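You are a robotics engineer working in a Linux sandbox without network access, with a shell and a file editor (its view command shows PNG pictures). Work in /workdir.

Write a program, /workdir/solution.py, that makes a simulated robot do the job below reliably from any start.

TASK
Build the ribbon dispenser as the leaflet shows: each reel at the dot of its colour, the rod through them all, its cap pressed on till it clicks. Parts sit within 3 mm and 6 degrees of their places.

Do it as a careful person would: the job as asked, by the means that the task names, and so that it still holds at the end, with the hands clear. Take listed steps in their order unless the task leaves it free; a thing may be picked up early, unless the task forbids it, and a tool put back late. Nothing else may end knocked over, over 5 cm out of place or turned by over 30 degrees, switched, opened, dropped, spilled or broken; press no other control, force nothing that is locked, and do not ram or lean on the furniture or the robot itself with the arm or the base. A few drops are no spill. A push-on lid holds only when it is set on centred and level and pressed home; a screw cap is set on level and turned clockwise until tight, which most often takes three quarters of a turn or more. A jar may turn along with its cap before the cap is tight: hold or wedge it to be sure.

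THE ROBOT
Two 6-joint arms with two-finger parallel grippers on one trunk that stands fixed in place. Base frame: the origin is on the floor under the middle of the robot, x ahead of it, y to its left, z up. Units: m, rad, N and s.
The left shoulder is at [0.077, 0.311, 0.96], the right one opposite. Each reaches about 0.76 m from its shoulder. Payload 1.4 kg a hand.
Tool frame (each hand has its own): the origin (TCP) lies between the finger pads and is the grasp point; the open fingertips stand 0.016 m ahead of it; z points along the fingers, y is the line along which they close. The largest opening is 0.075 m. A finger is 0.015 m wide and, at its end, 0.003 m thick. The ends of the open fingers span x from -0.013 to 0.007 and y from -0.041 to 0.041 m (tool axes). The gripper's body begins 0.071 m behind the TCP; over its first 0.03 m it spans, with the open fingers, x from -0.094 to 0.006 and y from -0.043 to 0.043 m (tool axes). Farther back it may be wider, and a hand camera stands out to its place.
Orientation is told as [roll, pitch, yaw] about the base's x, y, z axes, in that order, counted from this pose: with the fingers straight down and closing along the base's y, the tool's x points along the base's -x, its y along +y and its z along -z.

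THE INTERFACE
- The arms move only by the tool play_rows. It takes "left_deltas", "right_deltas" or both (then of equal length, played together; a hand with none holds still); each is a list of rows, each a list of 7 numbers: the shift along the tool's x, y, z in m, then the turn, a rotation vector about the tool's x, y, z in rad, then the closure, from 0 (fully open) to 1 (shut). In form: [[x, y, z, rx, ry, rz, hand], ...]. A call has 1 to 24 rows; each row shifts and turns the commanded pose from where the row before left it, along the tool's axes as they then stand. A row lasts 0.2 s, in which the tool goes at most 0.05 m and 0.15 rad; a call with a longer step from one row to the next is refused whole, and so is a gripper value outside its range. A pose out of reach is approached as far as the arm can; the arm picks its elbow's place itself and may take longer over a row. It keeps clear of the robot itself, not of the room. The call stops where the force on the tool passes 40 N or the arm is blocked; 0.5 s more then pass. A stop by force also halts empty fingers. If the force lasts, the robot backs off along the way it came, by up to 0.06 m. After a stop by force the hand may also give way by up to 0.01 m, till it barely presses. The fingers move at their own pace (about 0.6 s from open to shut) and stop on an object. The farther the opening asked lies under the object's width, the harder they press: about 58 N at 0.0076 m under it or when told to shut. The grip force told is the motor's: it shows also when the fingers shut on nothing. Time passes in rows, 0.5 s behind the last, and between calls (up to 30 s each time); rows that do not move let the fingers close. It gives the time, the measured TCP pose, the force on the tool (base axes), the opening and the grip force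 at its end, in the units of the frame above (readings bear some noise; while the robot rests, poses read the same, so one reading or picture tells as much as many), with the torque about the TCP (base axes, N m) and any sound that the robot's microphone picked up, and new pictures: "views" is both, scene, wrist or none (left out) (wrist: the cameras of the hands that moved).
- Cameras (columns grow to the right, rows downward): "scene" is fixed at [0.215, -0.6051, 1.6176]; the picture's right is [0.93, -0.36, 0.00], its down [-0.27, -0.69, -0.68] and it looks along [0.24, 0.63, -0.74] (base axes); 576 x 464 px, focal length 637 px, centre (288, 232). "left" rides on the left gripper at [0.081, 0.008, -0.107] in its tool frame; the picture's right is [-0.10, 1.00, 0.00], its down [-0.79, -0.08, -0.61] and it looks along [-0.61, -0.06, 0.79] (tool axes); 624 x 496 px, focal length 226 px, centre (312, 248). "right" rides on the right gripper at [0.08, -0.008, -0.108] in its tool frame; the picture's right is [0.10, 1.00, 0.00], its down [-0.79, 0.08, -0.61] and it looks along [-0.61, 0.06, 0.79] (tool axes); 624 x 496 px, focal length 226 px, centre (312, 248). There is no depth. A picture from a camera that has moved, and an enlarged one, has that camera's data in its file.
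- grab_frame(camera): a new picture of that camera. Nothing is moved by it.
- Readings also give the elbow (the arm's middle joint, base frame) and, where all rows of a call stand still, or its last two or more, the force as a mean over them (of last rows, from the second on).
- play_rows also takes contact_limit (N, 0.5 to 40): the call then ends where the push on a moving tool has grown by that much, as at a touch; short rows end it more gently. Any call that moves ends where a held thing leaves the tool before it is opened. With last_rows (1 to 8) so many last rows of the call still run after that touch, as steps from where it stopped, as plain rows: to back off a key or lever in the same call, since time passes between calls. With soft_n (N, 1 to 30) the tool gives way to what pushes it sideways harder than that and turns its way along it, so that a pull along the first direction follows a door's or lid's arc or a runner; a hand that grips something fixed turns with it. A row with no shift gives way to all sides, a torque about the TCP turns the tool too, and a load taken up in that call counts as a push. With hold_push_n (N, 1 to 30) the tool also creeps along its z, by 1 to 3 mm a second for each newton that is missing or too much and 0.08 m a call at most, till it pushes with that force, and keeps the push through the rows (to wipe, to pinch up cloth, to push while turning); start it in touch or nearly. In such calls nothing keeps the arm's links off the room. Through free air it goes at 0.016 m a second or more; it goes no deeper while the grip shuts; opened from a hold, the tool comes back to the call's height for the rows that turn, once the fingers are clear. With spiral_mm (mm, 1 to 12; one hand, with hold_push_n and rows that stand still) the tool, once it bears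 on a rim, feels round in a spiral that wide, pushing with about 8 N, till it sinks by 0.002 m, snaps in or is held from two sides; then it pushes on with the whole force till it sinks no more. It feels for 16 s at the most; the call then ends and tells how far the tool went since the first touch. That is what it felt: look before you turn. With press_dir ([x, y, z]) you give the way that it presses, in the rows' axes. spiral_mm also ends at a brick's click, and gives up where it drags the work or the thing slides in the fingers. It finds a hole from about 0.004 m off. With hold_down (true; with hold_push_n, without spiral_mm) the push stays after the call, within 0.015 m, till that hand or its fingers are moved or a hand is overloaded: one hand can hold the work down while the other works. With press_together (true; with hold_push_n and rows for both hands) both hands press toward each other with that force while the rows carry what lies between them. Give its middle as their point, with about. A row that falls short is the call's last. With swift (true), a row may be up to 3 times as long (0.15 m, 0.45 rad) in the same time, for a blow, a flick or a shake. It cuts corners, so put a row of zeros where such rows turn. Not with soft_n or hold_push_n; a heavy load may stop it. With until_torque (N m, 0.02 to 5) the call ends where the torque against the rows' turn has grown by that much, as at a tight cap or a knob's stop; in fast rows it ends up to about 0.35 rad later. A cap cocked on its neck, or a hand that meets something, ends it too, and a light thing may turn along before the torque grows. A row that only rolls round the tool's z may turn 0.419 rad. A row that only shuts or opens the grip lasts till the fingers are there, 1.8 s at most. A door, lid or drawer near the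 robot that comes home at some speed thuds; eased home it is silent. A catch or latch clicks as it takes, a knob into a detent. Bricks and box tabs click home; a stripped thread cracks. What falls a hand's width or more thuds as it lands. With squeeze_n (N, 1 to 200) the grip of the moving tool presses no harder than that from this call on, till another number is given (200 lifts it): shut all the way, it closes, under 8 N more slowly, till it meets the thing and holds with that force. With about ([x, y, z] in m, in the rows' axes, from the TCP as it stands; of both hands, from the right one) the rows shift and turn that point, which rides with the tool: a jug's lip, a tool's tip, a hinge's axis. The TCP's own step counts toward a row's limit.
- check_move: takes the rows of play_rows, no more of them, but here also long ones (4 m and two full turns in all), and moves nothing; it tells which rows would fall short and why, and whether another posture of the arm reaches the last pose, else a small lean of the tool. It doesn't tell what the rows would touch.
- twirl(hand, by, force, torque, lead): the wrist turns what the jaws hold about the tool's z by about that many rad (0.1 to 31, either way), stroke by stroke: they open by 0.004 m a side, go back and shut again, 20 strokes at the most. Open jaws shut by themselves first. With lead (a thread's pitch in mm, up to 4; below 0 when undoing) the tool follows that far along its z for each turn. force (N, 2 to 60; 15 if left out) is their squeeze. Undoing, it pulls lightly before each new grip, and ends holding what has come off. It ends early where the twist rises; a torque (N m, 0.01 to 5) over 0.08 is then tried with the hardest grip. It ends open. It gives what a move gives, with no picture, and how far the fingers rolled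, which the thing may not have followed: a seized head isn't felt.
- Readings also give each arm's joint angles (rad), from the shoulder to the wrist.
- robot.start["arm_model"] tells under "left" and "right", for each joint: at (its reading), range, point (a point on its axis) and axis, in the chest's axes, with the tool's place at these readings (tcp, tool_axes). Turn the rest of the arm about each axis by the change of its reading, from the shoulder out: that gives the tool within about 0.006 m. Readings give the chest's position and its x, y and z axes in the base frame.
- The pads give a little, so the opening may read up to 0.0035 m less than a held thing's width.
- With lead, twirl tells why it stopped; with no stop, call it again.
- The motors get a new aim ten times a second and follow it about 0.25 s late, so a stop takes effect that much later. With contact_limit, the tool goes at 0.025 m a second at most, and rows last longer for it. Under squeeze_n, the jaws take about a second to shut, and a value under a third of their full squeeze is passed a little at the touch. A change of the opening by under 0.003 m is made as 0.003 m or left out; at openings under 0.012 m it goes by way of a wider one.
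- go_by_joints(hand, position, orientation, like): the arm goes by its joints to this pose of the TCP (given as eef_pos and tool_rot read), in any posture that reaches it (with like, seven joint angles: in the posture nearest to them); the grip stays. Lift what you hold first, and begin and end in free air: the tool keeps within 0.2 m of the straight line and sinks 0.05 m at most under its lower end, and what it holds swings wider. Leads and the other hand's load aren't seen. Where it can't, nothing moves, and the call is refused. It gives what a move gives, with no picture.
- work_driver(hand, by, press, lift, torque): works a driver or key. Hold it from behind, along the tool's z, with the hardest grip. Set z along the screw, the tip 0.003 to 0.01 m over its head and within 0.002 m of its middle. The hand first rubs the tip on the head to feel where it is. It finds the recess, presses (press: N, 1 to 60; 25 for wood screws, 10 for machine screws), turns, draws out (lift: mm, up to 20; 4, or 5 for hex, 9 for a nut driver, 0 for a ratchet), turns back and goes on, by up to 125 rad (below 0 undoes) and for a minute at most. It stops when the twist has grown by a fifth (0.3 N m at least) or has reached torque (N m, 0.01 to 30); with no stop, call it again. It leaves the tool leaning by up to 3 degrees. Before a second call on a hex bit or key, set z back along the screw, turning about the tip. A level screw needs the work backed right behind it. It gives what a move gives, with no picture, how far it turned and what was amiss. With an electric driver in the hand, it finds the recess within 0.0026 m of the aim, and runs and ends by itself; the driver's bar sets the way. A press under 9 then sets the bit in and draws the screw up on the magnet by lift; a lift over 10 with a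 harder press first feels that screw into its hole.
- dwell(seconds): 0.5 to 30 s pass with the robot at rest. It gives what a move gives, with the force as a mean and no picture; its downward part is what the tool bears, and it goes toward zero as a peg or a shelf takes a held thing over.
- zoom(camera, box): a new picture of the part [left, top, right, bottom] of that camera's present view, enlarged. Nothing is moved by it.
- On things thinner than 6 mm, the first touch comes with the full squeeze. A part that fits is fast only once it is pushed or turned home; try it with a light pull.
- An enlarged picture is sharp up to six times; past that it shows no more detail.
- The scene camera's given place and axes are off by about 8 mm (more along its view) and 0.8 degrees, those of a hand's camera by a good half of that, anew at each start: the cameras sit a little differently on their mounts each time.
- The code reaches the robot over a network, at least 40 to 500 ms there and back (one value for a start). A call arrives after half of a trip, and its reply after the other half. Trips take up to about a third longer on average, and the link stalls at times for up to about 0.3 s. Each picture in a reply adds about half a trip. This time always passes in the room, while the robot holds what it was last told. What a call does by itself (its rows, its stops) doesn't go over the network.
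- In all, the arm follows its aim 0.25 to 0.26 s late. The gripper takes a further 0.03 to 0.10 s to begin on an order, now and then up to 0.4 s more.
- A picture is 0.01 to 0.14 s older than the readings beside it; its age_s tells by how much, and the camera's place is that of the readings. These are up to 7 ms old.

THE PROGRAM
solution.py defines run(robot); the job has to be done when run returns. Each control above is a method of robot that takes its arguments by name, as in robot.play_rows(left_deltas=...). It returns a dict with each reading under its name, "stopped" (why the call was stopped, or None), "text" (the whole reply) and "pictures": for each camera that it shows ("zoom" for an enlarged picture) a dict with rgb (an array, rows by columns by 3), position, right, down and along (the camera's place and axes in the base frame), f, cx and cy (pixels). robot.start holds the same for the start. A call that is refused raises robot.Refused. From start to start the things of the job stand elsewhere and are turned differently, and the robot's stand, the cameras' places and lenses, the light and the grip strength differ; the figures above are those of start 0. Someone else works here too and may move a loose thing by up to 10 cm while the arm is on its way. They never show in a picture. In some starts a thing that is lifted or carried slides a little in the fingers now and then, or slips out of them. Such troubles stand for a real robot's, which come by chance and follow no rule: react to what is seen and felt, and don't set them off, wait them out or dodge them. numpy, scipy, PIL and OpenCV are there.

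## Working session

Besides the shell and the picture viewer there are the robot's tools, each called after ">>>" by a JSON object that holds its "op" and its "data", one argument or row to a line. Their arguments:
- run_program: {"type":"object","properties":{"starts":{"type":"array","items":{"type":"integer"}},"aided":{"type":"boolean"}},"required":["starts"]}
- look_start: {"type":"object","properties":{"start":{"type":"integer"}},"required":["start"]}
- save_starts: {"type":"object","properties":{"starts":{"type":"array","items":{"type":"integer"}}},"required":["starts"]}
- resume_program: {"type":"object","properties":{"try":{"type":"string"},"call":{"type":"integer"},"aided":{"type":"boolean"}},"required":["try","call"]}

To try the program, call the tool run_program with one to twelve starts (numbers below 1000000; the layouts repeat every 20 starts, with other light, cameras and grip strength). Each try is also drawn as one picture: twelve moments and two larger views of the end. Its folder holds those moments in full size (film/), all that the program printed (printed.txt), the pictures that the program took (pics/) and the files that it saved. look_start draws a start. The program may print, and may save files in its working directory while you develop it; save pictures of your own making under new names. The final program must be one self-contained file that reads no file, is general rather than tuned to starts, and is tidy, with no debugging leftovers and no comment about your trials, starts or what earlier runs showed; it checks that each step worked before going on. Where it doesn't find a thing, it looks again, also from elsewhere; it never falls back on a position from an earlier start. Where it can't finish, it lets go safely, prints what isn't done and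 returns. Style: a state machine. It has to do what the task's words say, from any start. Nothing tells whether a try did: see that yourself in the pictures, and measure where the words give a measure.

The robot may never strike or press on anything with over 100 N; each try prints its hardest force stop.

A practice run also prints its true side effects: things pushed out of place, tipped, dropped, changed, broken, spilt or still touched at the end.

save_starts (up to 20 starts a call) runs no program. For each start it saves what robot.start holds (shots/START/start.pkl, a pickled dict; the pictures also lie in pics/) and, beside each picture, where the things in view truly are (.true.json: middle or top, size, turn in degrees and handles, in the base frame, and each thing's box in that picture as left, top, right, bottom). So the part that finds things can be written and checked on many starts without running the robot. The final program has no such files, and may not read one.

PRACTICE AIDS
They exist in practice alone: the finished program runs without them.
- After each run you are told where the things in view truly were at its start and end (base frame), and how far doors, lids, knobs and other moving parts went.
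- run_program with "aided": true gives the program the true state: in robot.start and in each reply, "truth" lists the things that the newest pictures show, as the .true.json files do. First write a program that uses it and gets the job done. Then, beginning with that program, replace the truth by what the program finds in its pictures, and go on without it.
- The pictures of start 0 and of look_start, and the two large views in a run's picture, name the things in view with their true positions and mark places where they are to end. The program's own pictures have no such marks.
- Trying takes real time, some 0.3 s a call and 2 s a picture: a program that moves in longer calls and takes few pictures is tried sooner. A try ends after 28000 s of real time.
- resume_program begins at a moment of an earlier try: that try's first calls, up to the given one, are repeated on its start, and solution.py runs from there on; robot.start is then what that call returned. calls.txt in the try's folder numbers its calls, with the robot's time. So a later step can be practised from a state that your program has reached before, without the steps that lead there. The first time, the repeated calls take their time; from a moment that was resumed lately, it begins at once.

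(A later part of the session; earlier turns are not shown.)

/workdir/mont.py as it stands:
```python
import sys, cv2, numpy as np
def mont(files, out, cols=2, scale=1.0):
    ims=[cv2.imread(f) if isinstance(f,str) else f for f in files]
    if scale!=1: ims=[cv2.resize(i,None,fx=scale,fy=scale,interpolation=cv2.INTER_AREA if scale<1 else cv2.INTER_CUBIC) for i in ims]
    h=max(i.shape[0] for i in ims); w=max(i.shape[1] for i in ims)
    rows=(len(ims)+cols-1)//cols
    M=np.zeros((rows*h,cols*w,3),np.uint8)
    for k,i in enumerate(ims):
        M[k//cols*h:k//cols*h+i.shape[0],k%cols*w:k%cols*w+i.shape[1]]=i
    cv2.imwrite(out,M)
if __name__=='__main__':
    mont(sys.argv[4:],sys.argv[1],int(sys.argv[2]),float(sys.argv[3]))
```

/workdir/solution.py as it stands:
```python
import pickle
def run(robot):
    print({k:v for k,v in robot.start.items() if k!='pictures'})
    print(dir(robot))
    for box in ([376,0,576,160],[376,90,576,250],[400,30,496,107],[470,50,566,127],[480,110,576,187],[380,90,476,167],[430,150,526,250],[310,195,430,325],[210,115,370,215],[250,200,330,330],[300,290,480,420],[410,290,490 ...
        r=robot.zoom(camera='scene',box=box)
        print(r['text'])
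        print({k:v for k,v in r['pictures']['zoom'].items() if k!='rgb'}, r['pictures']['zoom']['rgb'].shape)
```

View /workdir/v/a.png

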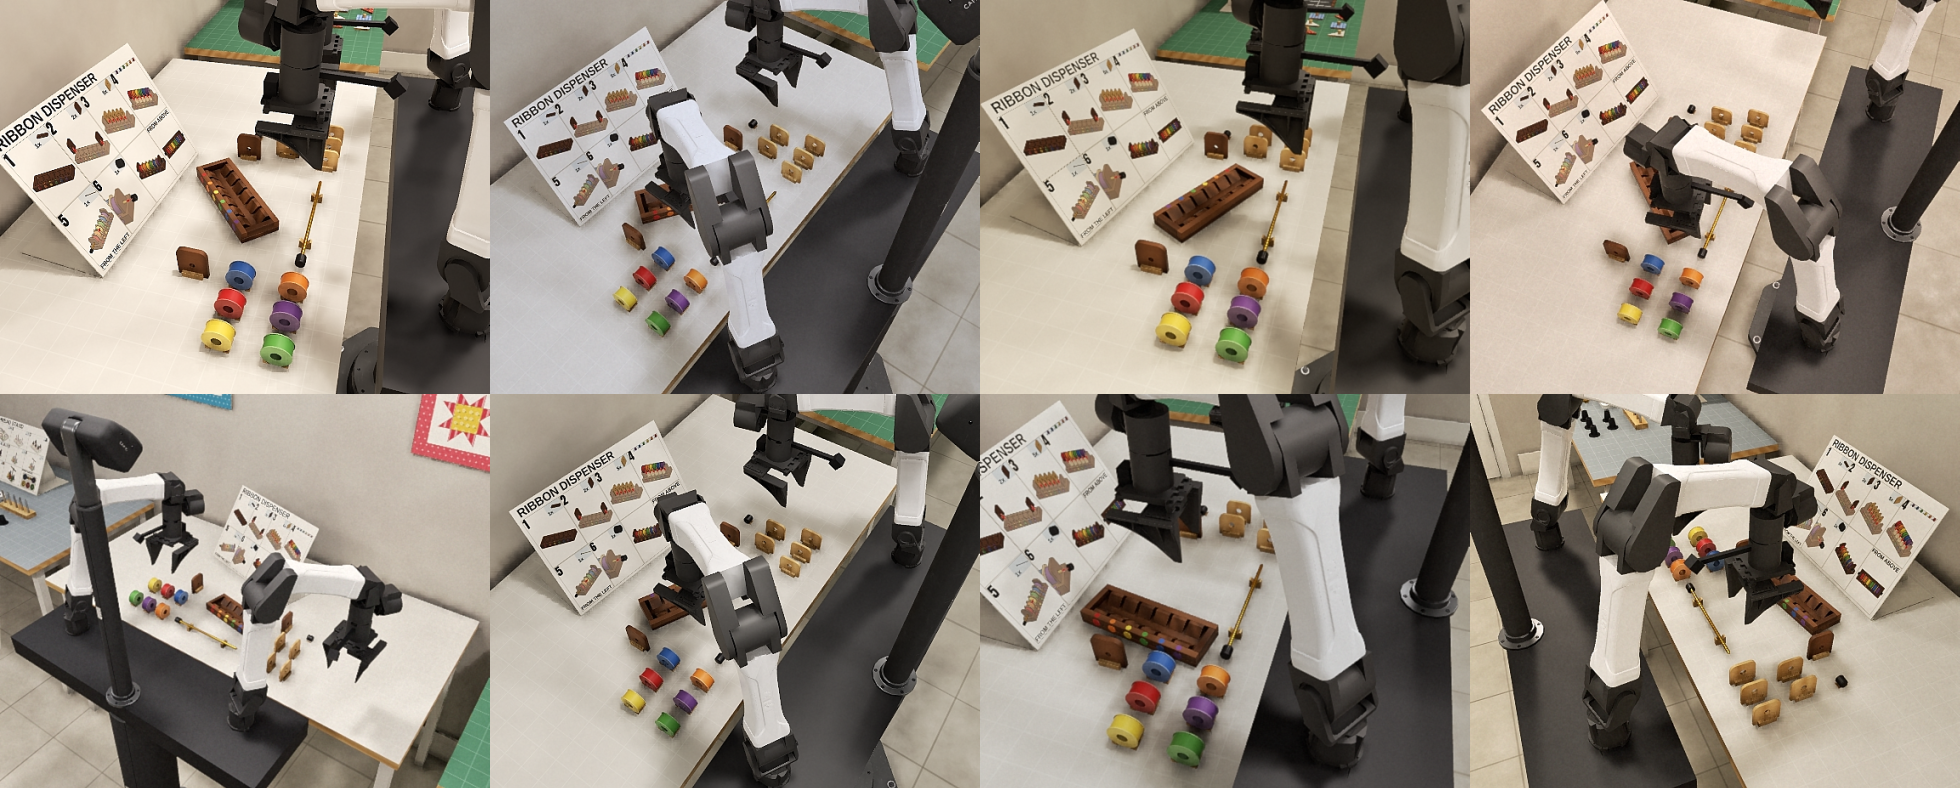

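View /workdir/runs/002_start0/film.png

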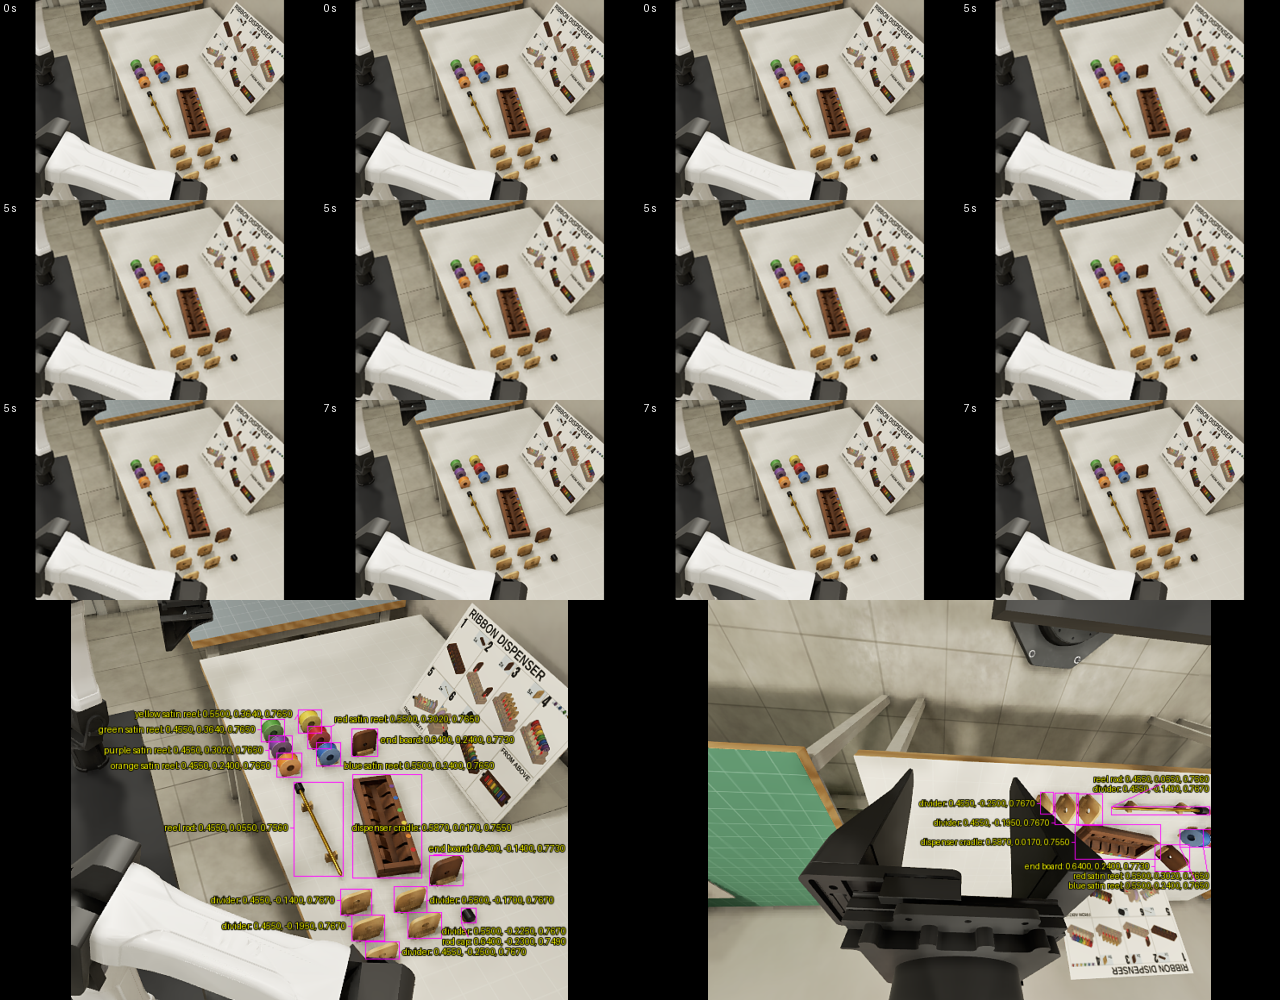

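```bash
cd /workdir
cat > lib0.py <<'E'
import numpy as np, pickle, time
from scipy.spatial.transform import Rotation as Rot
R0=np.diag([-1.,1,-1])
def rpy2R(r): return Rot.from_euler('xyz',r).as_matrix()@R0
def R2rpy(R): return Rot.from_matrix(R@R0).as_euler('xyz')
def rv(v): return Rot.from_rotvec(v).as_matrix()
def lg(R): return Rot.from_matrix(R).as_rotvec()
LOG=[]
def keep(tag,r,**kw):
    d={k:v for k,v in r.items() if k!='text'}; d['tag']=tag; d.update(kw); LOG.append(d)
def dump(): pickle.dump(LOG,open('log.pkl','wb'))
class Arm:
    def __init__(s,robot,side):
        s.robot=robot; s.side=side; s.take(robot.start); s.cp=s.p.copy(); s.cR=s.R.copy(); s.grip=0.
    def take(s,r):
        s.p=np.array(r[s.side+'_eef_pos']); s.R=rpy2R(r[s.side+'_tool_rot']); s.q=np.array(r[s.side+'_joint angles']); s.F=np.array(r[s.side+'_wrist_force']); s.w=r[s.side+'_grip_width']; s.r=r
    def rows(s,p,R,step=0.04,turn=0.13,n=None):
        d=p-s.cp; w=lg(s.cR.T@R)
        n=n or max(1,int(np.ceil(max(np.linalg.norm(d)/step,np.linalg.norm(w)/turn))))
        rows=[]; Rc=s.cR
        for i in range(n):
            rows.append([*map(float,Rc.T@d/n),*map(float,w/n),s.grip]); Rc=Rc@rv(w/n)
        s.cp=np.array(p,float); s.cR=R
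        return rows
    def play(s,rows,tag='',**kw):
        while rows:
            r=s.robot.play_rows(**{s.side+'_deltas':rows[:24]},**kw); rows=rows[24:]; s.take(r)
            keep(tag,r,side=s.side,cp=s.cp.copy(),cR=s.cR.copy())
            print(s.side[0],tag,'t',r['t'],'p',s.p,'err mm',np.round((s.p-s.cp)*1e3,1),'deg',np.round(np.degrees(lg(s.R@s.cR.T)),2),'F',s.F,'w',s.w,r['stopped'] or '')
        return r
    def go(s,p,rpy=None,step=0.04,n=None,tag='',hold=0,**kw):
        R=s.cR if rpy is None else rpy2R(rpy)
        return s.play(s.rows(np.array(p,float),R,step,n=n)+[[0,0,0,0,0,0,s.grip]]*hold,tag,**kw)
    def close(s,g,**kw):
        s.grip=g; return s.play([[0,0,0,0,0,0,g]],'grip',**kw)
def snap(robot,cam,box=None,tag=''):
    r=robot.zoom(camera=cam,box=[float(b) for b in box]) if box is not None else robot.grab_frame(camera=cam)
    keep(tag or cam,r,cam=cam); return r
E
cat > e1.py <<'E'
def run(robot):
    t0=time.time()
    L=Arm(robot,'left'); Rr=Arm(robot,'right'); keep('start',robot.start)
    r=Rr.go([0.27,-0.45,0.98],[0,0,0]); print(r['text'])
    L.go([0.40,0.0,0.90],[0,0,0])
    for i in range(3): L.go(L.cp,tag='still')
    r=snap(robot,'left'); print(r['text'], r.keys()); snap(robot,'scene')
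    for d in ([1,0,0],[0,1,0],[0,0,1]):
        for sg in (1,-1):
            for i in range(6): L.go(L.cp+sg*0.002*np.array(d),tag=str(sg*np.array(d)))
    print(time.time()-t0)
    L.go([0.42,0.0,0.83],[0,0,0])
    snap(robot,'left')
    for box in ([60,100,260,260],[212,100,412,260],[360,100,560,260],[260,150,364,233]): snap(robot,'left',box)
    snap(robot,'scene')
    L.close(1.0); snap(robot,'left'); snap(robot,'left',[260,190,364,273])
    snap(robot,'scene',[170,100,370,260])
    L.close(0.5); snap(robot,'left')
    L.close(0.0)
    L.go([0.42,0.0,0.83],[0,0,1.57]); snap(robot,'left'); snap(robot,'scene',[170,100,370,260])
    print(time.time()-t0)
    dump()
E
cat lib0.py e1.py > solution.py
```

```text
(no output)
```

>>> {"op": "run_program", "data": {
  "starts": [10],
  "aided": true
}}

```text
start 10: the program ran to its end; ended at 53 s after 60 calls; force stops 0; side effects: none; picture: runs/004_start10/film.png
truly, at the start (base frame, m): dispenser cradle middle [0.406, 0.005, 0.755], turned -82.0 degrees; end board middle [0.44, 0.19, 0.773], turned -90.0 degrees; end board middle [0.44, -0.19, 0.773], turned -90.0 degrees; divider middle [0.255, -0.19, 0.767], turned -90.0 degrees; divider middle [0.255, -0.245, 0.767], turned -90.0 degrees; divider middle [0.255, -0.3, 0.767], turned -90.0 degrees; divider middle [0.35, -0.22, 0.767], turned -90.0 degrees; divider middle [0.35, -0.275, 0.767], turned -90.0 degrees; red satin reel middle [0.35, 0.252, 0.765], turned 180.0 degrees; orange satin reel middle [0.255, 0.19, 0.765], turned 180.0 degrees; yellow satin reel middle [0.35, 0.314, 0.765], turned 180.0 degrees; green satin reel middle [0.255, 0.314, 0.765], turned 180.0 degrees; blue satin reel middle [0.35, 0.19, 0.765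], turned 180.0 degrees; purple satin reel middle [0.255, 0.252, 0.765], turned 180.0 degrees; reel rod middle [0.255, 0.005, 0.756], turned -90.0 degrees; rod cap middle [0.44, -0.28, 0.749], turned 90.0 degrees
truly, at the end (base frame, m): dispenser cradle middle [0.406, 0.005, 0.755], turned -82.0 degrees; end board middle [0.44, 0.19, 0.773], turned -90.0 degrees; end board middle [0.44, -0.19, 0.773], turned -90.0 degrees; divider middle [0.255, -0.19, 0.767], turned -90.0 degrees; divider middle [0.255, -0.245, 0.767], turned -90.0 degrees; divider middle [0.255, -0.3, 0.767], turned -90.0 degrees; divider middle [0.35, -0.22, 0.767], turned -90.0 degrees; divider middle [0.35, -0.275, 0.767], turned -90.0 degrees; red satin reel middle [0.35, 0.252, 0.765], turned 180.0 degrees; orange satin reel middle [0.255, 0.19, 0.765], turned 180.0 degrees; yellow satin reel middle [0.35, 0.314, 0.765], turned 180.0 degrees; green satin reel middle [0.255, 0.314, 0.765], turned 180.0 degrees; blue satin reel middle [0.35, 0.19, 0.765], turned 180.0 degrees; purple satin reel middle [0.255, 0.252, 0.765], turned 180.0 degrees; reel rod middle [0.255, 0.005, 0.756], turned -90.0 degrees; rod cap middle [0.44, -0.28, 0.749], turned 90.0 degrees
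  ] F [-3.5  2.9 -1.2] w 0.075 
l [ 0 -1  0] t 27.7 p [0.4015 0.0046 0.904 ] err mm [1.5 0.6 4. ] deg [-0.23 -0.69 -0.12] F [-4.4  4.5 -1.7] w 0.075 
l [ 0 -1  0] t 28.6 p [0.4016 0.0037 0.9035] err mm [1.6 1.7 3.5] deg [-0.23 -0.63 -0.12] F [-4.5  3.7 -1.5] w 0.075 
l [ 0 -1  0] t 29.5 p [0.4032 0.0012 0.9034] err mm [3.2 1.2 3.4] deg [-0.52 -1.03 -0.12] F [-6.1  5.4 -2.1] w 0.075 
l [0 0 1] t 30.4 p [ 0.4064 -0.0013  0.9047] err mm [ 6.4 -1.3  2.7] deg [-0.98 -1.6  -0.13] F [-4.5  5.6 -1.9] w 0.075 
l [0 0 1] t 31.3 p [ 0.4075 -0.0022  0.9066] err mm [ 7.5 -2.2  2.6] deg [-1.21 -2.   -0.14] F [-5.2  3.8 -1.8] w 0.075 
l [0 0 1] t 32.2 p [ 0.4101 -0.0044  0.9083] err mm [10.1 -4.4  2.3] deg [-1.72 -2.63 -0.15] F [-4.8  4.2 -1.9] w 0.075 
l [0 0 1] t 33.3 p [ 0.4134 -0.0072  0.9099] err mm [13.4 -7.2  1.9] deg [-2.29 -3.32 -0.07] F [ 1.9 -1.   0.2] w 0.075 
l [0 0 1] t 34.3 p [ 0.4167 -0.0087  0.9117] err mm [16.7 -8.7  1.7] deg [-2.81 -4.01 -0.1 ] F [-8.1  7.3 -3.3] w 0.075 
l [0 0 1] t 35.2 p [ 0.4182 -0.0106  0.9136] err mm [ 18.2 -10.6   1.6] deg [-3.09 -4.41 -0.12] F [-4.5  5.2 -2.8] w 0.075 
l [ 0  0 -1] t 36.1 p [ 0.4182 -0.0109  0.9135] err mm [ 18.2 -10.9   3.5] deg [-3.09 -4.41 -0.12] F [-2.6  2.4 -1.5] w 0.075 
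l [ 0  0 -1] t 37.0 p [ 0.416  -0.009   0.9094] err mm [16.  -9.   1.4] deg [-2.58 -3.72 -0.08] F [-2.3  2.1 -1.7] w 0.075 
l [ 0  0 -1] t 38.0 p [ 0.4121 -0.0063  0.9041] err mm [12.1 -6.3 -1.9] deg [-1.72 -2.58 -0.15] F [ 1.5 -1.1 -0.4] w 0.075 
l [ 0  0 -1] t 38.9 p [ 0.4108 -0.0053  0.9019] err mm [10.8 -5.3 -2.1] deg [-1.43 -2.23 -0.14] F [ 3.7 -2.7  0.1] w 0.075 
l [ 0  0 -1] t 39.8 p [ 0.4079 -0.0031  0.898 ] err mm [ 7.9 -3.1 -4. ] deg [-0.69 -1.32 -0.12] F [ 3.3 -2.   0.3] w 0.075 
l [ 0  0 -1] t 40.7 p [ 4.044e-01 -7.000e-04  8.931e-01] err mm [ 4.4 -0.7 -6.9] deg [-0.   -0.29 -0.11] F [ 4.3 -2.3  0.1] w 0.075 
26.236830234527588
l  t 41.8 p [ 0.4214 -0.0026  0.8385] err mm [ 1.4 -2.6  8.5] deg [-0.52 -0.97  0.05] F [-0.6  1.3  0.8] w 0.075 
l grip t 45.1 p [ 4.199e-01 -4.000e-04  8.335e-01] err mm [-0.1 -0.4  3.5] deg [ 0.   -0.4   0.23] F [-3.4  1.3 -0.2] w 0.0 
l grip t 47.1 p [ 0.4208 -0.001   0.8327] err mm [ 0.8 -1.   2.7] deg [-0.17 -0.52  0.23] F [ 1.7 -1.7  1.2] w 0.038 
l grip t 48.8 p [4.191e-01 2.000e-04 8.326e-01] err mm [-0.9  0.2  2.6] deg [ 0.12 -0.23  0.23] F [-4.4  3.2 -0.1] w 0.075 
l  t 52.1 p [0.4195 0.0011 0.8226] err mm [-0.5  1.1 -7.4] deg [ 0.56  0.65 -7.96] F [ 2.9 -2.8 -1.4] w 0.075 
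37.98920559883118
```

```bash
cd /workdir; D=$(ls -d runs/* | tail -1); cat $D/printed.txt | cut -c1-250; ls $D $D/pics | grep -v json | tr '\n' ' '
```

```text
r  t 2.2 p [ 0.2683 -0.451   0.9795] err mm [-1.7 -1.  -0.5] deg [-0.29  0.23 -0.11] F [-2.4  2.3 -1. ] w 0.075 
t: 2.2
left_eef_pos: [0.2595, 0.092, 1.0019]
left_tool_rot: [-0.004, -0.014, -0.002]
left_wrist_force: [-0.4, 0.1, 0.0]
left_wrist_torque: [0.01, -0.01, -0.02]
left_grip_width: 0.075
left_finger_force: 0.1
left_joint angles: [0.71, 0.176, 0.0, 1.545, 1.408, 1.576, 0.709]
left_elbow: [0.11, 0.2571, 1.22]
right_eef_pos: [0.2683, -0.451, 0.9795]
right_tool_rot: [-0.005, 0.004, -0.002]
right_wrist_force: [-2.4, 2.3, -1.0]
right_wrist_torque: [-0.06, 0.0, -0.06]
right_grip_width: 0.075
right_finger_force: 0.0
right_joint angles: [-0.536, 0.082, 0.0, 1.742, 1.318, 1.576, -0.536]
right_elbow: [0.0961, -0.3209, 1.223]
right joints allow a turn about the tool's z of: [2.793, -1.571]
chest position: [0.0001, 0.0, 0.9602]
chest axes: [[1.0, 0.0, 0.0], [0.0, 1.0, 0.0], [0.0, 0.0, 1.0]]
l  t 4.0 p [ 0.3992 -0.0016  0.9007] err mm [-0.8 -1.6  0.7] deg [-0.11 -0.57 -0.  ] F [-6.9  5.3 -2.5] w 0.075 
l still t 4.9 p [ 0.403  -0.0037  0.9048] err mm [ 3.  -3.7  4.8] deg [-0.8  -1.49  0.1 ] F [-4.3  2.8 -0.7] w 0.075 
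l still t 5.8 p [ 0.403  -0.0036  0.9048] err mm [ 3.  -3.6  4.8] deg [-0.8  -1.49  0.1 ] F [-4.7  3.6 -1.3] w 0.075 
l still t 6.7 p [ 0.4031 -0.0036  0.9048] err mm [ 3.1 -3.6  4.8] deg [-0.8  -1.49  0.1 ] F [-3.7  3.  -1.2] w 0.075 
taken dict_keys(['stopped', 'text', 'taken', 'truth', 'pictures'])
l [1 0 0] t 8.3 p [ 0.4062 -0.0054  0.902 ] err mm [ 4.2 -5.4  2. ] deg [-0.97 -1.72  0.1 ] F [-5.3  4.1 -1.7] w 0.075 
l [1 0 0] t 9.2 p [ 0.4123 -0.0084  0.9028] err mm [ 8.3 -8.4  2.8] deg [-1.83 -2.7   0.19] F [-7.3  5.3 -2.5] w 0.075 
l [1 0 0] t 10.1 p [ 0.415  -0.0098  0.9019] err mm [ 9.  -9.8  1.9] deg [-2.11 -3.1   0.17] F [-5.3  4.2 -1.2] w 0.075 
l [1 0 0] t 11.0 p [ 0.4232 -0.014   0.902 ] err mm [ 15.2 -14.    2. ] deg [-3.08 -4.42  0.17] F [-7.4  5.1 -2.5] w 0.075 
l [1 0 0] t 11.9 p [ 0.43   -0.0171  0.9017] err mm [ 20.  -17.1   1.7] deg [-3.88 -5.39  0.1 ] F [-7.2  4.8 -2.8] w 0.075 
l [1 0 0] t 12.8 p [ 0.4355 -0.0199  0.9013] err mm [ 23.5 -19.9   1.3] deg [-4.56 -6.32  0.15] F [-7.2  4.2 -3.4] w 0.075 
l [-1  0  0] t 13.7 p [ 0.4333 -0.0186  0.898 ] err mm [ 23.3 -18.6  -2. ] deg [-3.99 -5.63  0.2 ] F [ 1.5 -1.7 -1.1] w 0.075 
l [-1  0  0] t 14.6 p [ 0.4248 -0.0129  0.8882] err mm [ 16.8 -12.9 -11.8] deg [-2.28 -3.38  0.16] F [ 5.2 -1.8 -1. ] w 0.075 
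l [-1  0  0] t 15.6 p [ 0.42   -0.009   0.8904] err mm [14.  -9.  -9.6] deg [-1.71 -2.58  0.13] F [ 7.2 -5.2  0.2] w 0.075 
l [-1  0  0] t 16.5 p [ 0.4163 -0.0082  0.8908] err mm [12.3 -8.2 -9.2] deg [-1.32 -2.12 -0.02] F [ 4.4 -2.4  0.5] w 0.075 
l [-1  0  0] t 17.4 p [ 0.4107 -0.0044  0.8909] err mm [ 8.7 -4.4 -9.1] deg [-0.57 -1.2  -0.12] F [ 5.  -3.2  0.1] w 0.075 
l [-1  0  0] t 18.5 p [ 4.043e-01 -7.000e-04  8.907e-01] err mm [ 4.3 -0.7 -9.3] deg [ 0.23 -0.23 -0.11] F [-1.6  1.1 -1.5] w 0.075 
l [0 1 0] t 19.4 p [0.4035 0.0012 0.8916] err mm [ 3.5 -0.8 -8.4] deg [ 0.29 -0.   -0.11] F [ 4.6 -3.   0.1] w 0.075 
l [0 1 0] t 20.3 p [0.4005 0.0037 0.8924] err mm [ 0.5 -0.3 -7.6] deg [ 0.69  0.52 -0.  ] F [ 9.1 -5.7  0.8] w 0.075 
l [0 1 0] t 21.2 p [0.3994 0.0059 0.8922] err mm [-0.6 -0.1 -7.8] deg [0.92 0.69 0.11] F [ 6.9 -5.7  0.7] w 0.075 
l [0 1 0] t 22.2 p [0.3983 0.0074 0.8935] err mm [-1.7 -0.6 -6.5] deg [0.92 0.69 0.22] F [ 4.8 -3.5  2.2] w 0.075 
l [0 1 0] t 23.1 p [0.3977 0.009  0.8926] err mm [-2.3 -1.  -7.4] deg [0.92 0.8  0.11] F [ 4.9 -3.6  0.2] w 0.075 
l [0 1 0] t 24.0 p [0.3983 0.0103 0.8928] err mm [-1.7 -1.7 -7.2] deg [0.92 0.69 0.11] F [ 3.5 -3.4  1.4] w 0.075 
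l [ 0 -1  0] t 24.9 p [0.398  0.0103 0.8928] err mm [-2.   0.3 -7.2] deg [0.92 0.69 0.11] F [ 2.8 -3.4  0.4] w 0.075 
l [ 0 -1  0] t 25.8 p [0.3982 0.0089 0.8944] err mm [-1.8  0.9 -5.6] deg [ 0.69  0.52 -0.  ] F [-0.4  0.3 -0.6] w 0.075 
l [ 0 -1  0] t 26.7 p [0.4002 0.0068 0.8984] err mm [ 0.2  0.8 -1.6] deg [ 0.17 -0.11  0.  ] F [-3.5  2.9 -1.2] w 0.075 
l [ 0 -1  0] t 27.7 p [0.4015 0.0046 0.904 ] err mm [1.5 0.6 4. ] deg [-0.23 -0.69 -0.12] F [-4.4  4.5 -1.7] w 0.075 
l [ 0 -1  0] t 28.6 p [0.4016 0.0037 0.9035] err mm [1.6 1.7 3.5] deg [-0.23 -0.63 -0.12] F [-4.5  3.7 -1.5] w 0.075 
l [ 0 -1  0] t 29.5 p [0.4032 0.0012 0.9034] err mm [3.2 1.2 3.4] deg [-0.52 -1.03 -0.12] F [-6.1  5.4 -2.1] w 0.075 
l [0 0 1] t 30.4 p [ 0.4064 -0.0013  0.9047] err mm [ 6.4 -1.3  2.7] deg [-0.98 -1.6  -0.13] F [-4.5  5.6 -1.9] w 0.075 
l [0 0 1] t 31.3 p [ 0.4075 -0.0022  0.9066] err mm [ 7.5 -2.2  2.6] deg [-1.21 -2.   -0.14] F [-5.2  3.8 -1.8] w 0.075 
l [0 0 1] t 32.2 p [ 0.4101 -0.0044  0.9083] err mm [10.1 -4.4  2.3] deg [-1.72 -2.63 -0.15] F [-4.8  4.2 -1.9] w 0.075 
l [0 0 1] t 33.3 p [ 0.4134 -0.0072  0.9099] err mm [13.4 -7.2  1.9] deg [-2.29 -3.32 -0.07] F [ 1.9 -1.   0.2] w 0.075 
l [0 0 1] t 34.3 p [ 0.4167 -0.0087  0.9117] err mm [16.7 -8.7  1.7] deg [-2.81 -4.01 -0.1 ] F [-8.1  7.3 -3.3] w 0.075 
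l [0 0 1] t 35.2 p [ 0.4182 -0.0106  0.9136] err mm [ 18.2 -10.6   1.6] deg [-3.09 -4.41 -0.12] F [-4.5  5.2 -2.8] w 0.075 
l [ 0  0 -1] t 36.1 p [ 0.4182 -0.0109  0.9135] err mm [ 18.2 -10.9   3.5] deg [-3.09 -4.41 -0.12] F [-2.6  2.4 -1.5] w 0.075 
l [ 0  0 -1] t 37.0 p [ 0.416  -0.009   0.9094] err mm [16.  -9.   1.4] deg [-2.58 -3.72 -0.08] F [-2.3  2.1 -1.7] w 0.075 
l [ 0  0 -1] t 38.0 p [ 0.4121 -0.0063  0.9041] err mm [12.1 -6.3 -1.9] deg [-1.72 -2.58 -0.15] F [ 1.5 -1.1 -0.4] w 0.075 
l [ 0  0 -1] t 38.9 p [ 0.4108 -0.0053  0.9019] err mm [10.8 -5.3 -2.1] deg [-1.43 -2.23 -0.14] F [ 3.7 -2.7  0.1] w 0.075 
l [ 0  0 -1] t 39.8 p [ 0.4079 -0.0031  0.898 ] err mm [ 7.9 -3.1 -4. ] deg [-0.69 -1.32 -0.12] F [ 3.3 -2.   0.3] w 0.075 
l [ 0  0 -1] t 40.7 p [ 4.044e-01 -7.000e-04  8.931e-01] err mm [ 4.4 -0.7 -6.9] deg [-0.   -0.29 -0.11] F [ 4.3 -2.3  0.1] w 0.075 
26.236830234527588
l  t 41.8 p [ 0.4214 -0.0026  0.8385] err mm [ 1.4 -2.6  8.5] deg [-0.52 -0.97  0.05] F [-0.6  1.3  0.8] w 0.075 
l grip t 45.1 p [ 4.199e-01 -4.000e-04  8.335e-01] err mm [-0.1 -0.4  3.5] deg [ 0.   -0.4   0.23] F [-3.4  1.3 -0.2] w 0.0 
l grip t 47.1 p [ 0.4208 -0.001   0.8327] err mm [ 0.8 -1.   2.7] deg [-0.17 -0.52  0.23] F [ 1.7 -1.7  1.2] w 0.038 
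l grip t 48.8 p [4.191e-01 2.000e-04 8.326e-01] err mm [-0.9  0.2  2.6] deg [ 0.12 -0.23  0.23] F [-4.4  3.2 -0.1] w 0.075 
l  t 52.1 p [0.4195 0.0011 0.8226] err mm [-0.5  1.1 -7.4] deg [ 0.56  0.65 -7.96] F [ 2.9 -2.8 -1.4] w 0.075 
37.98920559883118
runs/004_start10: calls.txt film film.png log.pkl pics printed.txt solution.py  runs/004_start10/pics: 000_left.png 000_right.png 000_scene.png 007_left.png 008_scene.png 052_left.png 053_zoom.png 054_zoom.png 055_zoom.png 056_zoom.png 057_scene.png 059_left.png 060_zoom.png 061_zoom.png 063_left.png 067_left.png 068_zoom.png 
```

```bash
cd /workdir; cat > kin.py <<'E'
import numpy as np
from scipy.spatial.transform import Rotation as Rot
def rv(v): return Rot.from_rotvec(v).as_matrix()
def lg(R): return Rot.from_matrix(R).as_rotvec()
IDX=[0,1,3,4,5,6]
class Kin:
    def __init__(s,m,chest):
        s.at=np.array(m['at'])[IDX]; s.pt=np.array(m['point'])[IDX]+chest; a=np.array(m['axis'])[IDX]; s.ax=a/np.linalg.norm(a,axis=1)[:,None]
        s.rng=np.array(m['range'])[IDX]; s.tcp=np.array(m['tcp'])+chest
        U,_,V=np.linalg.svd(np.array(m['tool_axes']).T); s.R=U@V
    def fk(s,q,jac=False):
        R=np.eye(3); t=np.zeros(3); P=[];A=[]
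        for i in range(6):
            p=R@s.pt[i]+t; a=R@s.ax[i]; P.append(p);A.append(a)
            Q=rv(a*(q[i]-s.at[i])); R=Q@R; t=Q@(t-p)+p
        p=R@s.tcp+t; Rt=R@s.R
        if jac: return p,Rt,np.array([np.r_[np.cross(a,p-c),a] for a,c in zip(A,P)]).T
        return p,Rt
    def ik(s,p,R,q0,clip=False):
        q=np.array(q0,float)
        for _ in range(60):
            pp,RR,J=s.fk(q,True); e=np.r_[p-pp,lg(R@RR.T)]
            if np.linalg.norm(e)<1e-7: break
            d=np.linalg.solve(J.T@J+1e-6*np.eye(6),J.T@e); q+=d*min(1,0.3/np.abs(d).max())
            if clip: q=np.clip(q,s.rng[:,0],s.rng[:,1])
        return q,np.linalg.norm(e)
E
cat > t1.py <<'E'
import pickle,sys; from kin import *; from lib0 import rpy2R
np.set_printoptions(precision=1,suppress=True,linewidth=200)
L=pickle.load(open(sys.argv[1]+'/log.pkl','rb')); K=Kin(L[0]['arm_model']['left'],np.array([0,0,0.96]))
q0=None
for d in L:
    if d.get('side')!='left': continue
    q=np.array(d['left_joint angles'])[IDX]; p,R=K.fk(q); qc,_=K.ik(d['cp'],d['cR'],q)
    if q0 is None: q0=q
    print(d['tag'].ljust(12),'fk-read',(p-d['left_eef_pos'])*1e3,'q',(q-q0)*1e3,'qc',(qc-q0)*1e3,'q-qc',(q-qc)*1e3,np.array(d['left_wrist_force']))
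E
python3 t1.py runs/004_start10; P=runs/004_start10/pics; python3 mont.py v/a.png 3 1 $P/007_left.png $P/05{2_left,3_zoom,4_zoom,5_zoom,6_zoom}.png;  python3 mont.py v/b.png 3 1 $P/059_left.png $P/06{0_zoom,1_zoom,3_left,7_left,8_zoom}.png
```

```text
             fk-read [ 0.5 -0.   0.5] q [0. 0. 0. 0. 0. 0.] qc [ -4.9  14.2 -19.7  17.   -5.3  -4.8] q-qc [  4.9 -14.2  19.7 -17.    5.3   4.8] [-6.9  5.3 -2.5]
still        fk-read [ 0.1 -0.1  0.6] q [ -1.   0. -19.   0.   0.   0.] qc [ -4.9  14.2 -19.7  17.   -5.3  -4.8] q-qc [  3.9 -14.2   0.7 -17.    5.3   4.8] [-4.3  2.8 -0.7]
still        fk-read [ 0.1 -0.2  0.6] q [ -1.   0. -19.   0.   0.   0.] qc [ -4.9  14.2 -19.7  17.   -5.3  -4.8] q-qc [  3.9 -14.2   0.7 -17.    5.3   4.8] [-4.7  3.6 -1.3]
still        fk-read [ 0.  -0.2  0.6] q [ -1.   0. -19.   0.   0.   0.] qc [ -4.9  14.2 -19.7  17.   -5.3  -4.8] q-qc [  3.9 -14.2   0.7 -17.    5.3   4.8] [-3.7  3.  -1.2]
[1 0 0]      fk-read [0.2 0.3 0.1] q [ -3.  16. -36.  -3.   0.  -1.] qc [ -7.4  27.1 -43.8  28.2  -5.3  -7.3] q-qc [  4.4 -11.1   7.8 -31.2   5.3   6.3] [-5.3  4.1 -1.7]
[1 0 0]      fk-read [ 0.1 -0.1 -0.3] q [ -5.  30. -66.  -9.   0.  -3.] qc [ -9.9  40.7 -69.3  40.1  -5.3  -9.8] q-qc [  4.9 -10.7   3.3 -49.1   5.3   6.8] [-7.3  5.3 -2.5]
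[1 0 0]      fk-read [ 0.   0.5 -0.3] q [ -7.  39. -80. -10.   0.  -5.] qc [-12.4  55.  -96.3  52.8  -5.3 -12.3] q-qc [  5.4 -16.   16.3 -62.8   5.3   7.3] [-5.3  4.2 -1.2]
[1 0 0]      fk-read [-0.   0.2  0.2] q [ -10.   58. -120.  -19.    0.   -7.] qc [ -14.8   70.3 -125.3   66.6   -5.3  -14.7] q-qc [  4.8 -12.3   5.3 -85.6   5.3   7.7] [-7.4  5.1 -2.5]
[1 0 0]      fk-read [ 0.2  0.5 -0.6] q [ -14.   76. -151.  -28.    0.  -10.] qc [ -17.3   86.7 -156.7   81.5   -5.3  -17.2] q-qc [   3.3  -10.7    5.7 -109.5    5.3    7.2] [-7.2  4.8 -2.8]
[1 0 0]      fk-read [-0.2  0.1  0.2] q [ -15.   88. -176.  -36.    0.  -12.] qc [ -19.7  104.7 -191.2   98.1   -5.3  -19.6] q-qc [   4.7  -16.7   15.2 -134.1    5.3    7.6] [-7.2  4.2 -3.4]
[-1  0  0]   fk-read [-0.1 -0.2 -0.2] q [ -14.   95. -174.  -30.    0.  -12.] qc [ -17.3   86.7 -156.7   81.5   -5.3  -17.2] q-qc [   3.3    8.3  -17.3 -111.5    5.3    5.2] [ 1.5 -1.7 -1.1]
[-1  0  0]   fk-read [0.2 0.3 0.2] q [ -14.   96. -136.  -19.    0.  -12.] qc [ -14.8   70.3 -125.3   66.6   -5.3  -14.7] q-qc [  0.8  25.7 -10.7 -85.6   5.3   2.7] [ 5.2 -1.8 -1. ]
[-1  0  0]   fk-read [0.2 0.2 0.4] q [ -14.   77. -108.  -12.    0.  -12.] qc [-12.4  55.  -96.3  52.8  -5.3 -12.3] q-qc [ -1.6  22.  -11.7 -64.8   5.3   0.3] [ 7.2 -5.2  0.2]
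[-1  0  0]   fk-read [-0.2  0.1 -0.4] q [-10.  70. -92.  -9.   0. -12.] qc [ -9.9  40.7 -69.3  40.1  -5.3  -9.8] q-qc [ -0.1  29.3 -22.7 -49.1   5.3  -2.2] [ 4.4 -2.4  0.5]
[-1  0  0]   fk-read [-0.1  0.1  0.4] q [-10.  53. -61.  -3.  -2. -10.] qc [ -7.4  27.1 -43.8  28.2  -5.3  -7.3] q-qc [ -2.6  25.9 -17.2 -31.2   3.3  -2.7] [ 5.  -3.2  0.1]
[-1  0  0]   fk-read [ 0.3 -0.1  0.3] q [ -8.  37. -27.   0.  -2. -10.] qc [ -4.9  14.2 -19.7  17.   -5.3  -4.8] q-qc [ -3.1  22.8  -7.3 -17.    3.3  -5.2] [-1.6  1.1 -1.5]
[0 1 0]      fk-read [-0.1  0.1 -0.5] q [-10.  32. -17.   2.  -2. -10.] qc [-8.1  4.6 -1.7  8.7 -5.3 -8. ] q-qc [ -1.9  27.4 -15.3  -6.7   3.3  -2. ] [ 4.6 -3.   0.1]
[0 1 0]      fk-read [-0.5  0.1 -0.5] q [-10.  20.   4.   4.  -2. -10.] qc [-11.4  -4.7  15.6   0.7  -5.3 -11.3] q-qc [  1.4  24.7 -11.6   3.3   3.3   1.3] [ 9.1 -5.7  0.8]
[0 1 0]      fk-read [-0.3 -0.2 -0. ] q [-12.  11.  20.   0.  -2. -10.] qc [-14.6 -13.8  32.3  -7.   -5.3 -14.5] q-qc [  2.6  24.8 -12.3   7.    3.3   4.5] [ 6.9 -5.7  0.7]
[0 1 0]      fk-read [0.  0.1 0. ] q [-14.  -1.  37.  -5.  -2. -12.] qc [-17.9 -22.5  48.4 -14.3  -5.3 -17.8] q-qc [  3.9  21.5 -11.4   9.3   3.3   5.8] [ 4.8 -3.5  2.2]
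[0 1 0]      fk-read [-0.2 -0.2 -0.3] q [-15.  -8.  55. -14.  -2. -14.] qc [-21.2 -31.   64.  -21.5  -5.3 -21.1] q-qc [ 6.2 23.  -9.   7.5  3.3  7.1] [ 4.9 -3.6  0.2]
[0 1 0]      fk-read [0.4 0.3 0.1] q [-19. -14.  63. -19.   0. -17.] qc [-24.6 -39.3  79.2 -28.3  -5.3 -24.5] q-qc [  5.6  25.3 -16.2   9.3   5.3   7.5] [ 3.5 -3.4  1.4]
[ 0 -1  0]   fk-read [ 0.5 -0.   0.2] q [-19. -14.  63. -19.  -2. -15.] qc [-21.2 -31.   64.  -21.5  -5.3 -21.1] q-qc [ 2.2 17.  -1.   2.5  3.3  6.1] [ 2.8 -3.4  0.4]
[ 0 -1  0]   fk-read [-0.2 -0.4 -0.4] q [-15. -15.  60. -19.  -2. -15.] qc [-17.9 -22.5  48.4 -14.3  -5.3 -17.8] q-qc [ 2.9  7.5 11.6 -4.7  3.3  2.8] [-0.4  0.3 -0.6]
[ 0 -1  0]   fk-read [-0.2 -0.4  0.5] q [-14. -17.  42. -14.  -2. -15.] qc [-14.6 -13.8  32.3  -7.   -5.3 -14.5] q-qc [ 0.6 -3.2  9.7 -7.   3.3 -0.5] [-3.5  2.9 -1.2]
[ 0 -1  0]   fk-read [0.1 0.5 0.1] q [-14. -17.  20.  -3.  -2. -15.] qc [-11.4  -4.7  15.6   0.7  -5.3 -11.3] q-qc [ -2.6 -12.3   4.4  -3.7   3.3  -3.7] [-4.4  4.5 -1.7]
[ 0 -1  0]   fk-read [ 0.3  0.  -0.3] q [-12.  -8.   7.   2.  -2. -14.] qc [-8.1  4.6 -1.7  8.7 -5.3 -8. ] q-qc [ -3.9 -12.6   8.7  -6.7   3.3  -6. ] [-4.5  3.7 -1.5]
[ 0 -1  0]   fk-read [-0.1  0.2 -0.4] q [-10.  -1.  -6.   2.  -2. -10.] qc [ -4.9  14.2 -19.7  17.   -5.3  -4.8] q-qc [ -5.1 -15.2  13.7 -15.    3.3  -5.2] [-6.1  5.4 -2.1]
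[0 0 1]      fk-read [-0.4 -0.6  0.5] q [ -8.   4. -26.   0.  -2. -10.] qc [ -4.9  16.2 -31.4  26.7  -5.3  -4.8] q-qc [ -3.1 -12.2   5.4 -26.7   3.3  -5.2] [-4.5  5.6 -1.9]
[0 0 1]      fk-read [ 0.  -0.9  0.1] q [ -8.   4. -33.  -2.  -2. -10.] qc [ -4.9  18.4 -43.5  36.6  -5.3  -4.8] q-qc [ -3.1 -14.4  10.5 -38.6   3.3  -5.2] [-5.2  3.8 -1.8]
[0 0 1]      fk-read [-0.2 -0.5  0.3] q [ -8.   7. -47.  -3.  -2. -10.] qc [ -4.9  20.8 -56.   46.7  -5.3  -4.8] q-qc [ -3.1 -13.8   9.  -49.7   3.3  -5.2] [-4.8  4.2 -1.9]
[0 0 1]      fk-read [-0.1 -0.4  0.3] q [ -8.  14. -68.  -5.  -2. -10.] qc [ -4.9  23.5 -69.   57.1  -5.3  -4.8] q-qc [ -3.1  -9.5   1.  -62.1   3.3  -5.2] [ 1.9 -1.   0.2]
[0 0 1]      fk-read [ 0.1 -0.3 -0.1] q [-10.  18. -82.  -9.  -2. -12.] qc [ -4.9  26.4 -82.5  67.7  -5.3  -4.8] q-qc [ -5.1  -8.4   0.5 -76.7   3.3  -7.2] [-8.1  7.3 -3.3]
[0 0 1]      fk-read [-0.4 -0.4 -0.5] q [ -8.  20. -92. -10.  -2. -12.] qc [ -4.9  29.6 -96.6  78.5  -5.3  -4.8] q-qc [ -3.1  -9.6   4.6 -88.5   3.3  -7.2] [-4.5  5.2 -2.8]
[ 0  0 -1]   fk-read [ 0.  -0.5  0.5] q [ -8.  20. -96.  -9.  -2. -10.] qc [ -4.9  26.4 -82.5  67.7  -5.3  -4.8] q-qc [ -3.1  -6.4 -13.5 -76.7   3.3  -5.2] [-2.6  2.4 -1.5]
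[ 0  0 -1]   fk-read [-0.3 -0.5  0.2] q [ -8.  23. -83.  -7.  -2. -10.] qc [ -4.9  23.5 -69.   57.1  -5.3  -4.8] q-qc [ -3.1  -0.5 -14.  -64.1   3.3  -5.2] [-2.3  2.1 -1.7]
[ 0  0 -1]   fk-read [-0.  -0.4 -0.1] q [ -8.  27. -66.  -3.  -2. -10.] qc [ -4.9  20.8 -56.   46.7  -5.3  -4.8] q-qc [ -3.1   6.2 -10.  -49.7   3.3  -5.2] [ 1.5 -1.1 -0.4]
[ 0  0 -1]   fk-read [-0.  -0.3  0.5] q [ -8.  27. -59.  -2.  -2. -10.] qc [ -4.9  18.4 -43.5  36.6  -5.3  -4.8] q-qc [ -3.1   8.6 -15.5 -38.6   3.3  -5.2] [ 3.7 -2.7  0.1]
[ 0  0 -1]   fk-read [-0.3 -0.1 -0.4] q [ -8.  30. -43.   0.  -2. -10.] qc [ -4.9  16.2 -31.4  26.7  -5.3  -4.8] q-qc [ -3.1  13.8 -11.6 -26.7   3.3  -5.2] [ 3.3 -2.   0.3]
[ 0  0 -1]   fk-read [-0.1  0.1 -0.1] q [ -8.  32. -26.   2.  -2. -10.] qc [ -4.9  14.2 -19.7  17.   -5.3  -4.8] q-qc [ -3.1  17.8  -6.3 -15.    3.3  -5.2] [ 4.3 -2.3  0.1]
             fk-read [0. 0. 0.] q [ -26.  102.   56. -166.   -2.  -24.] qc [ -29.3  120.2   57.8 -166.6   -5.3  -29.2] q-qc [  3.3 -18.2  -1.8   0.6   3.3   5.2] [-0.6  1.3  0.8]
grip         fk-read [-0.1 -0.4  0.3] q [ -27.  109.   63. -167.   -2.  -24.] qc [ -29.3  120.2   57.8 -166.6   -5.3  -29.2] q-qc [  2.3 -11.2   5.2  -0.4   3.3   5.2] [-3.4  1.3 -0.2]
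grip         fk-read [-0.4 -0.4  0.1] q [ -27.  110.   65. -173.   -3.  -24.] qc [ -29.3  120.2   57.8 -166.6   -5.3  -29.2] q-qc [  2.3 -10.2   7.2  -6.4   2.3   5.2] [ 1.7 -1.7  1.2]
grip         fk-read [-0.5 -0.  -0.1] q [ -27.  109.   69. -167.   -2.  -24.] qc [ -29.3  120.2   57.8 -166.6   -5.3  -29.2] q-qc [  2.3 -11.2  11.2  -0.4   3.3   5.2] [-4.4  3.2 -0.1]
             fk-read [-0.9  0.3 -0.2] q [ -57. -146.  582. -408.   -3. 1374.] qc [ -49.9 -184.7  620.6 -424.4   -5.3 1520.2] q-qc [  -7.1   38.7  -38.6   16.4    2.3 -146.2] [ 2.9 -2.8 -1.4]
```

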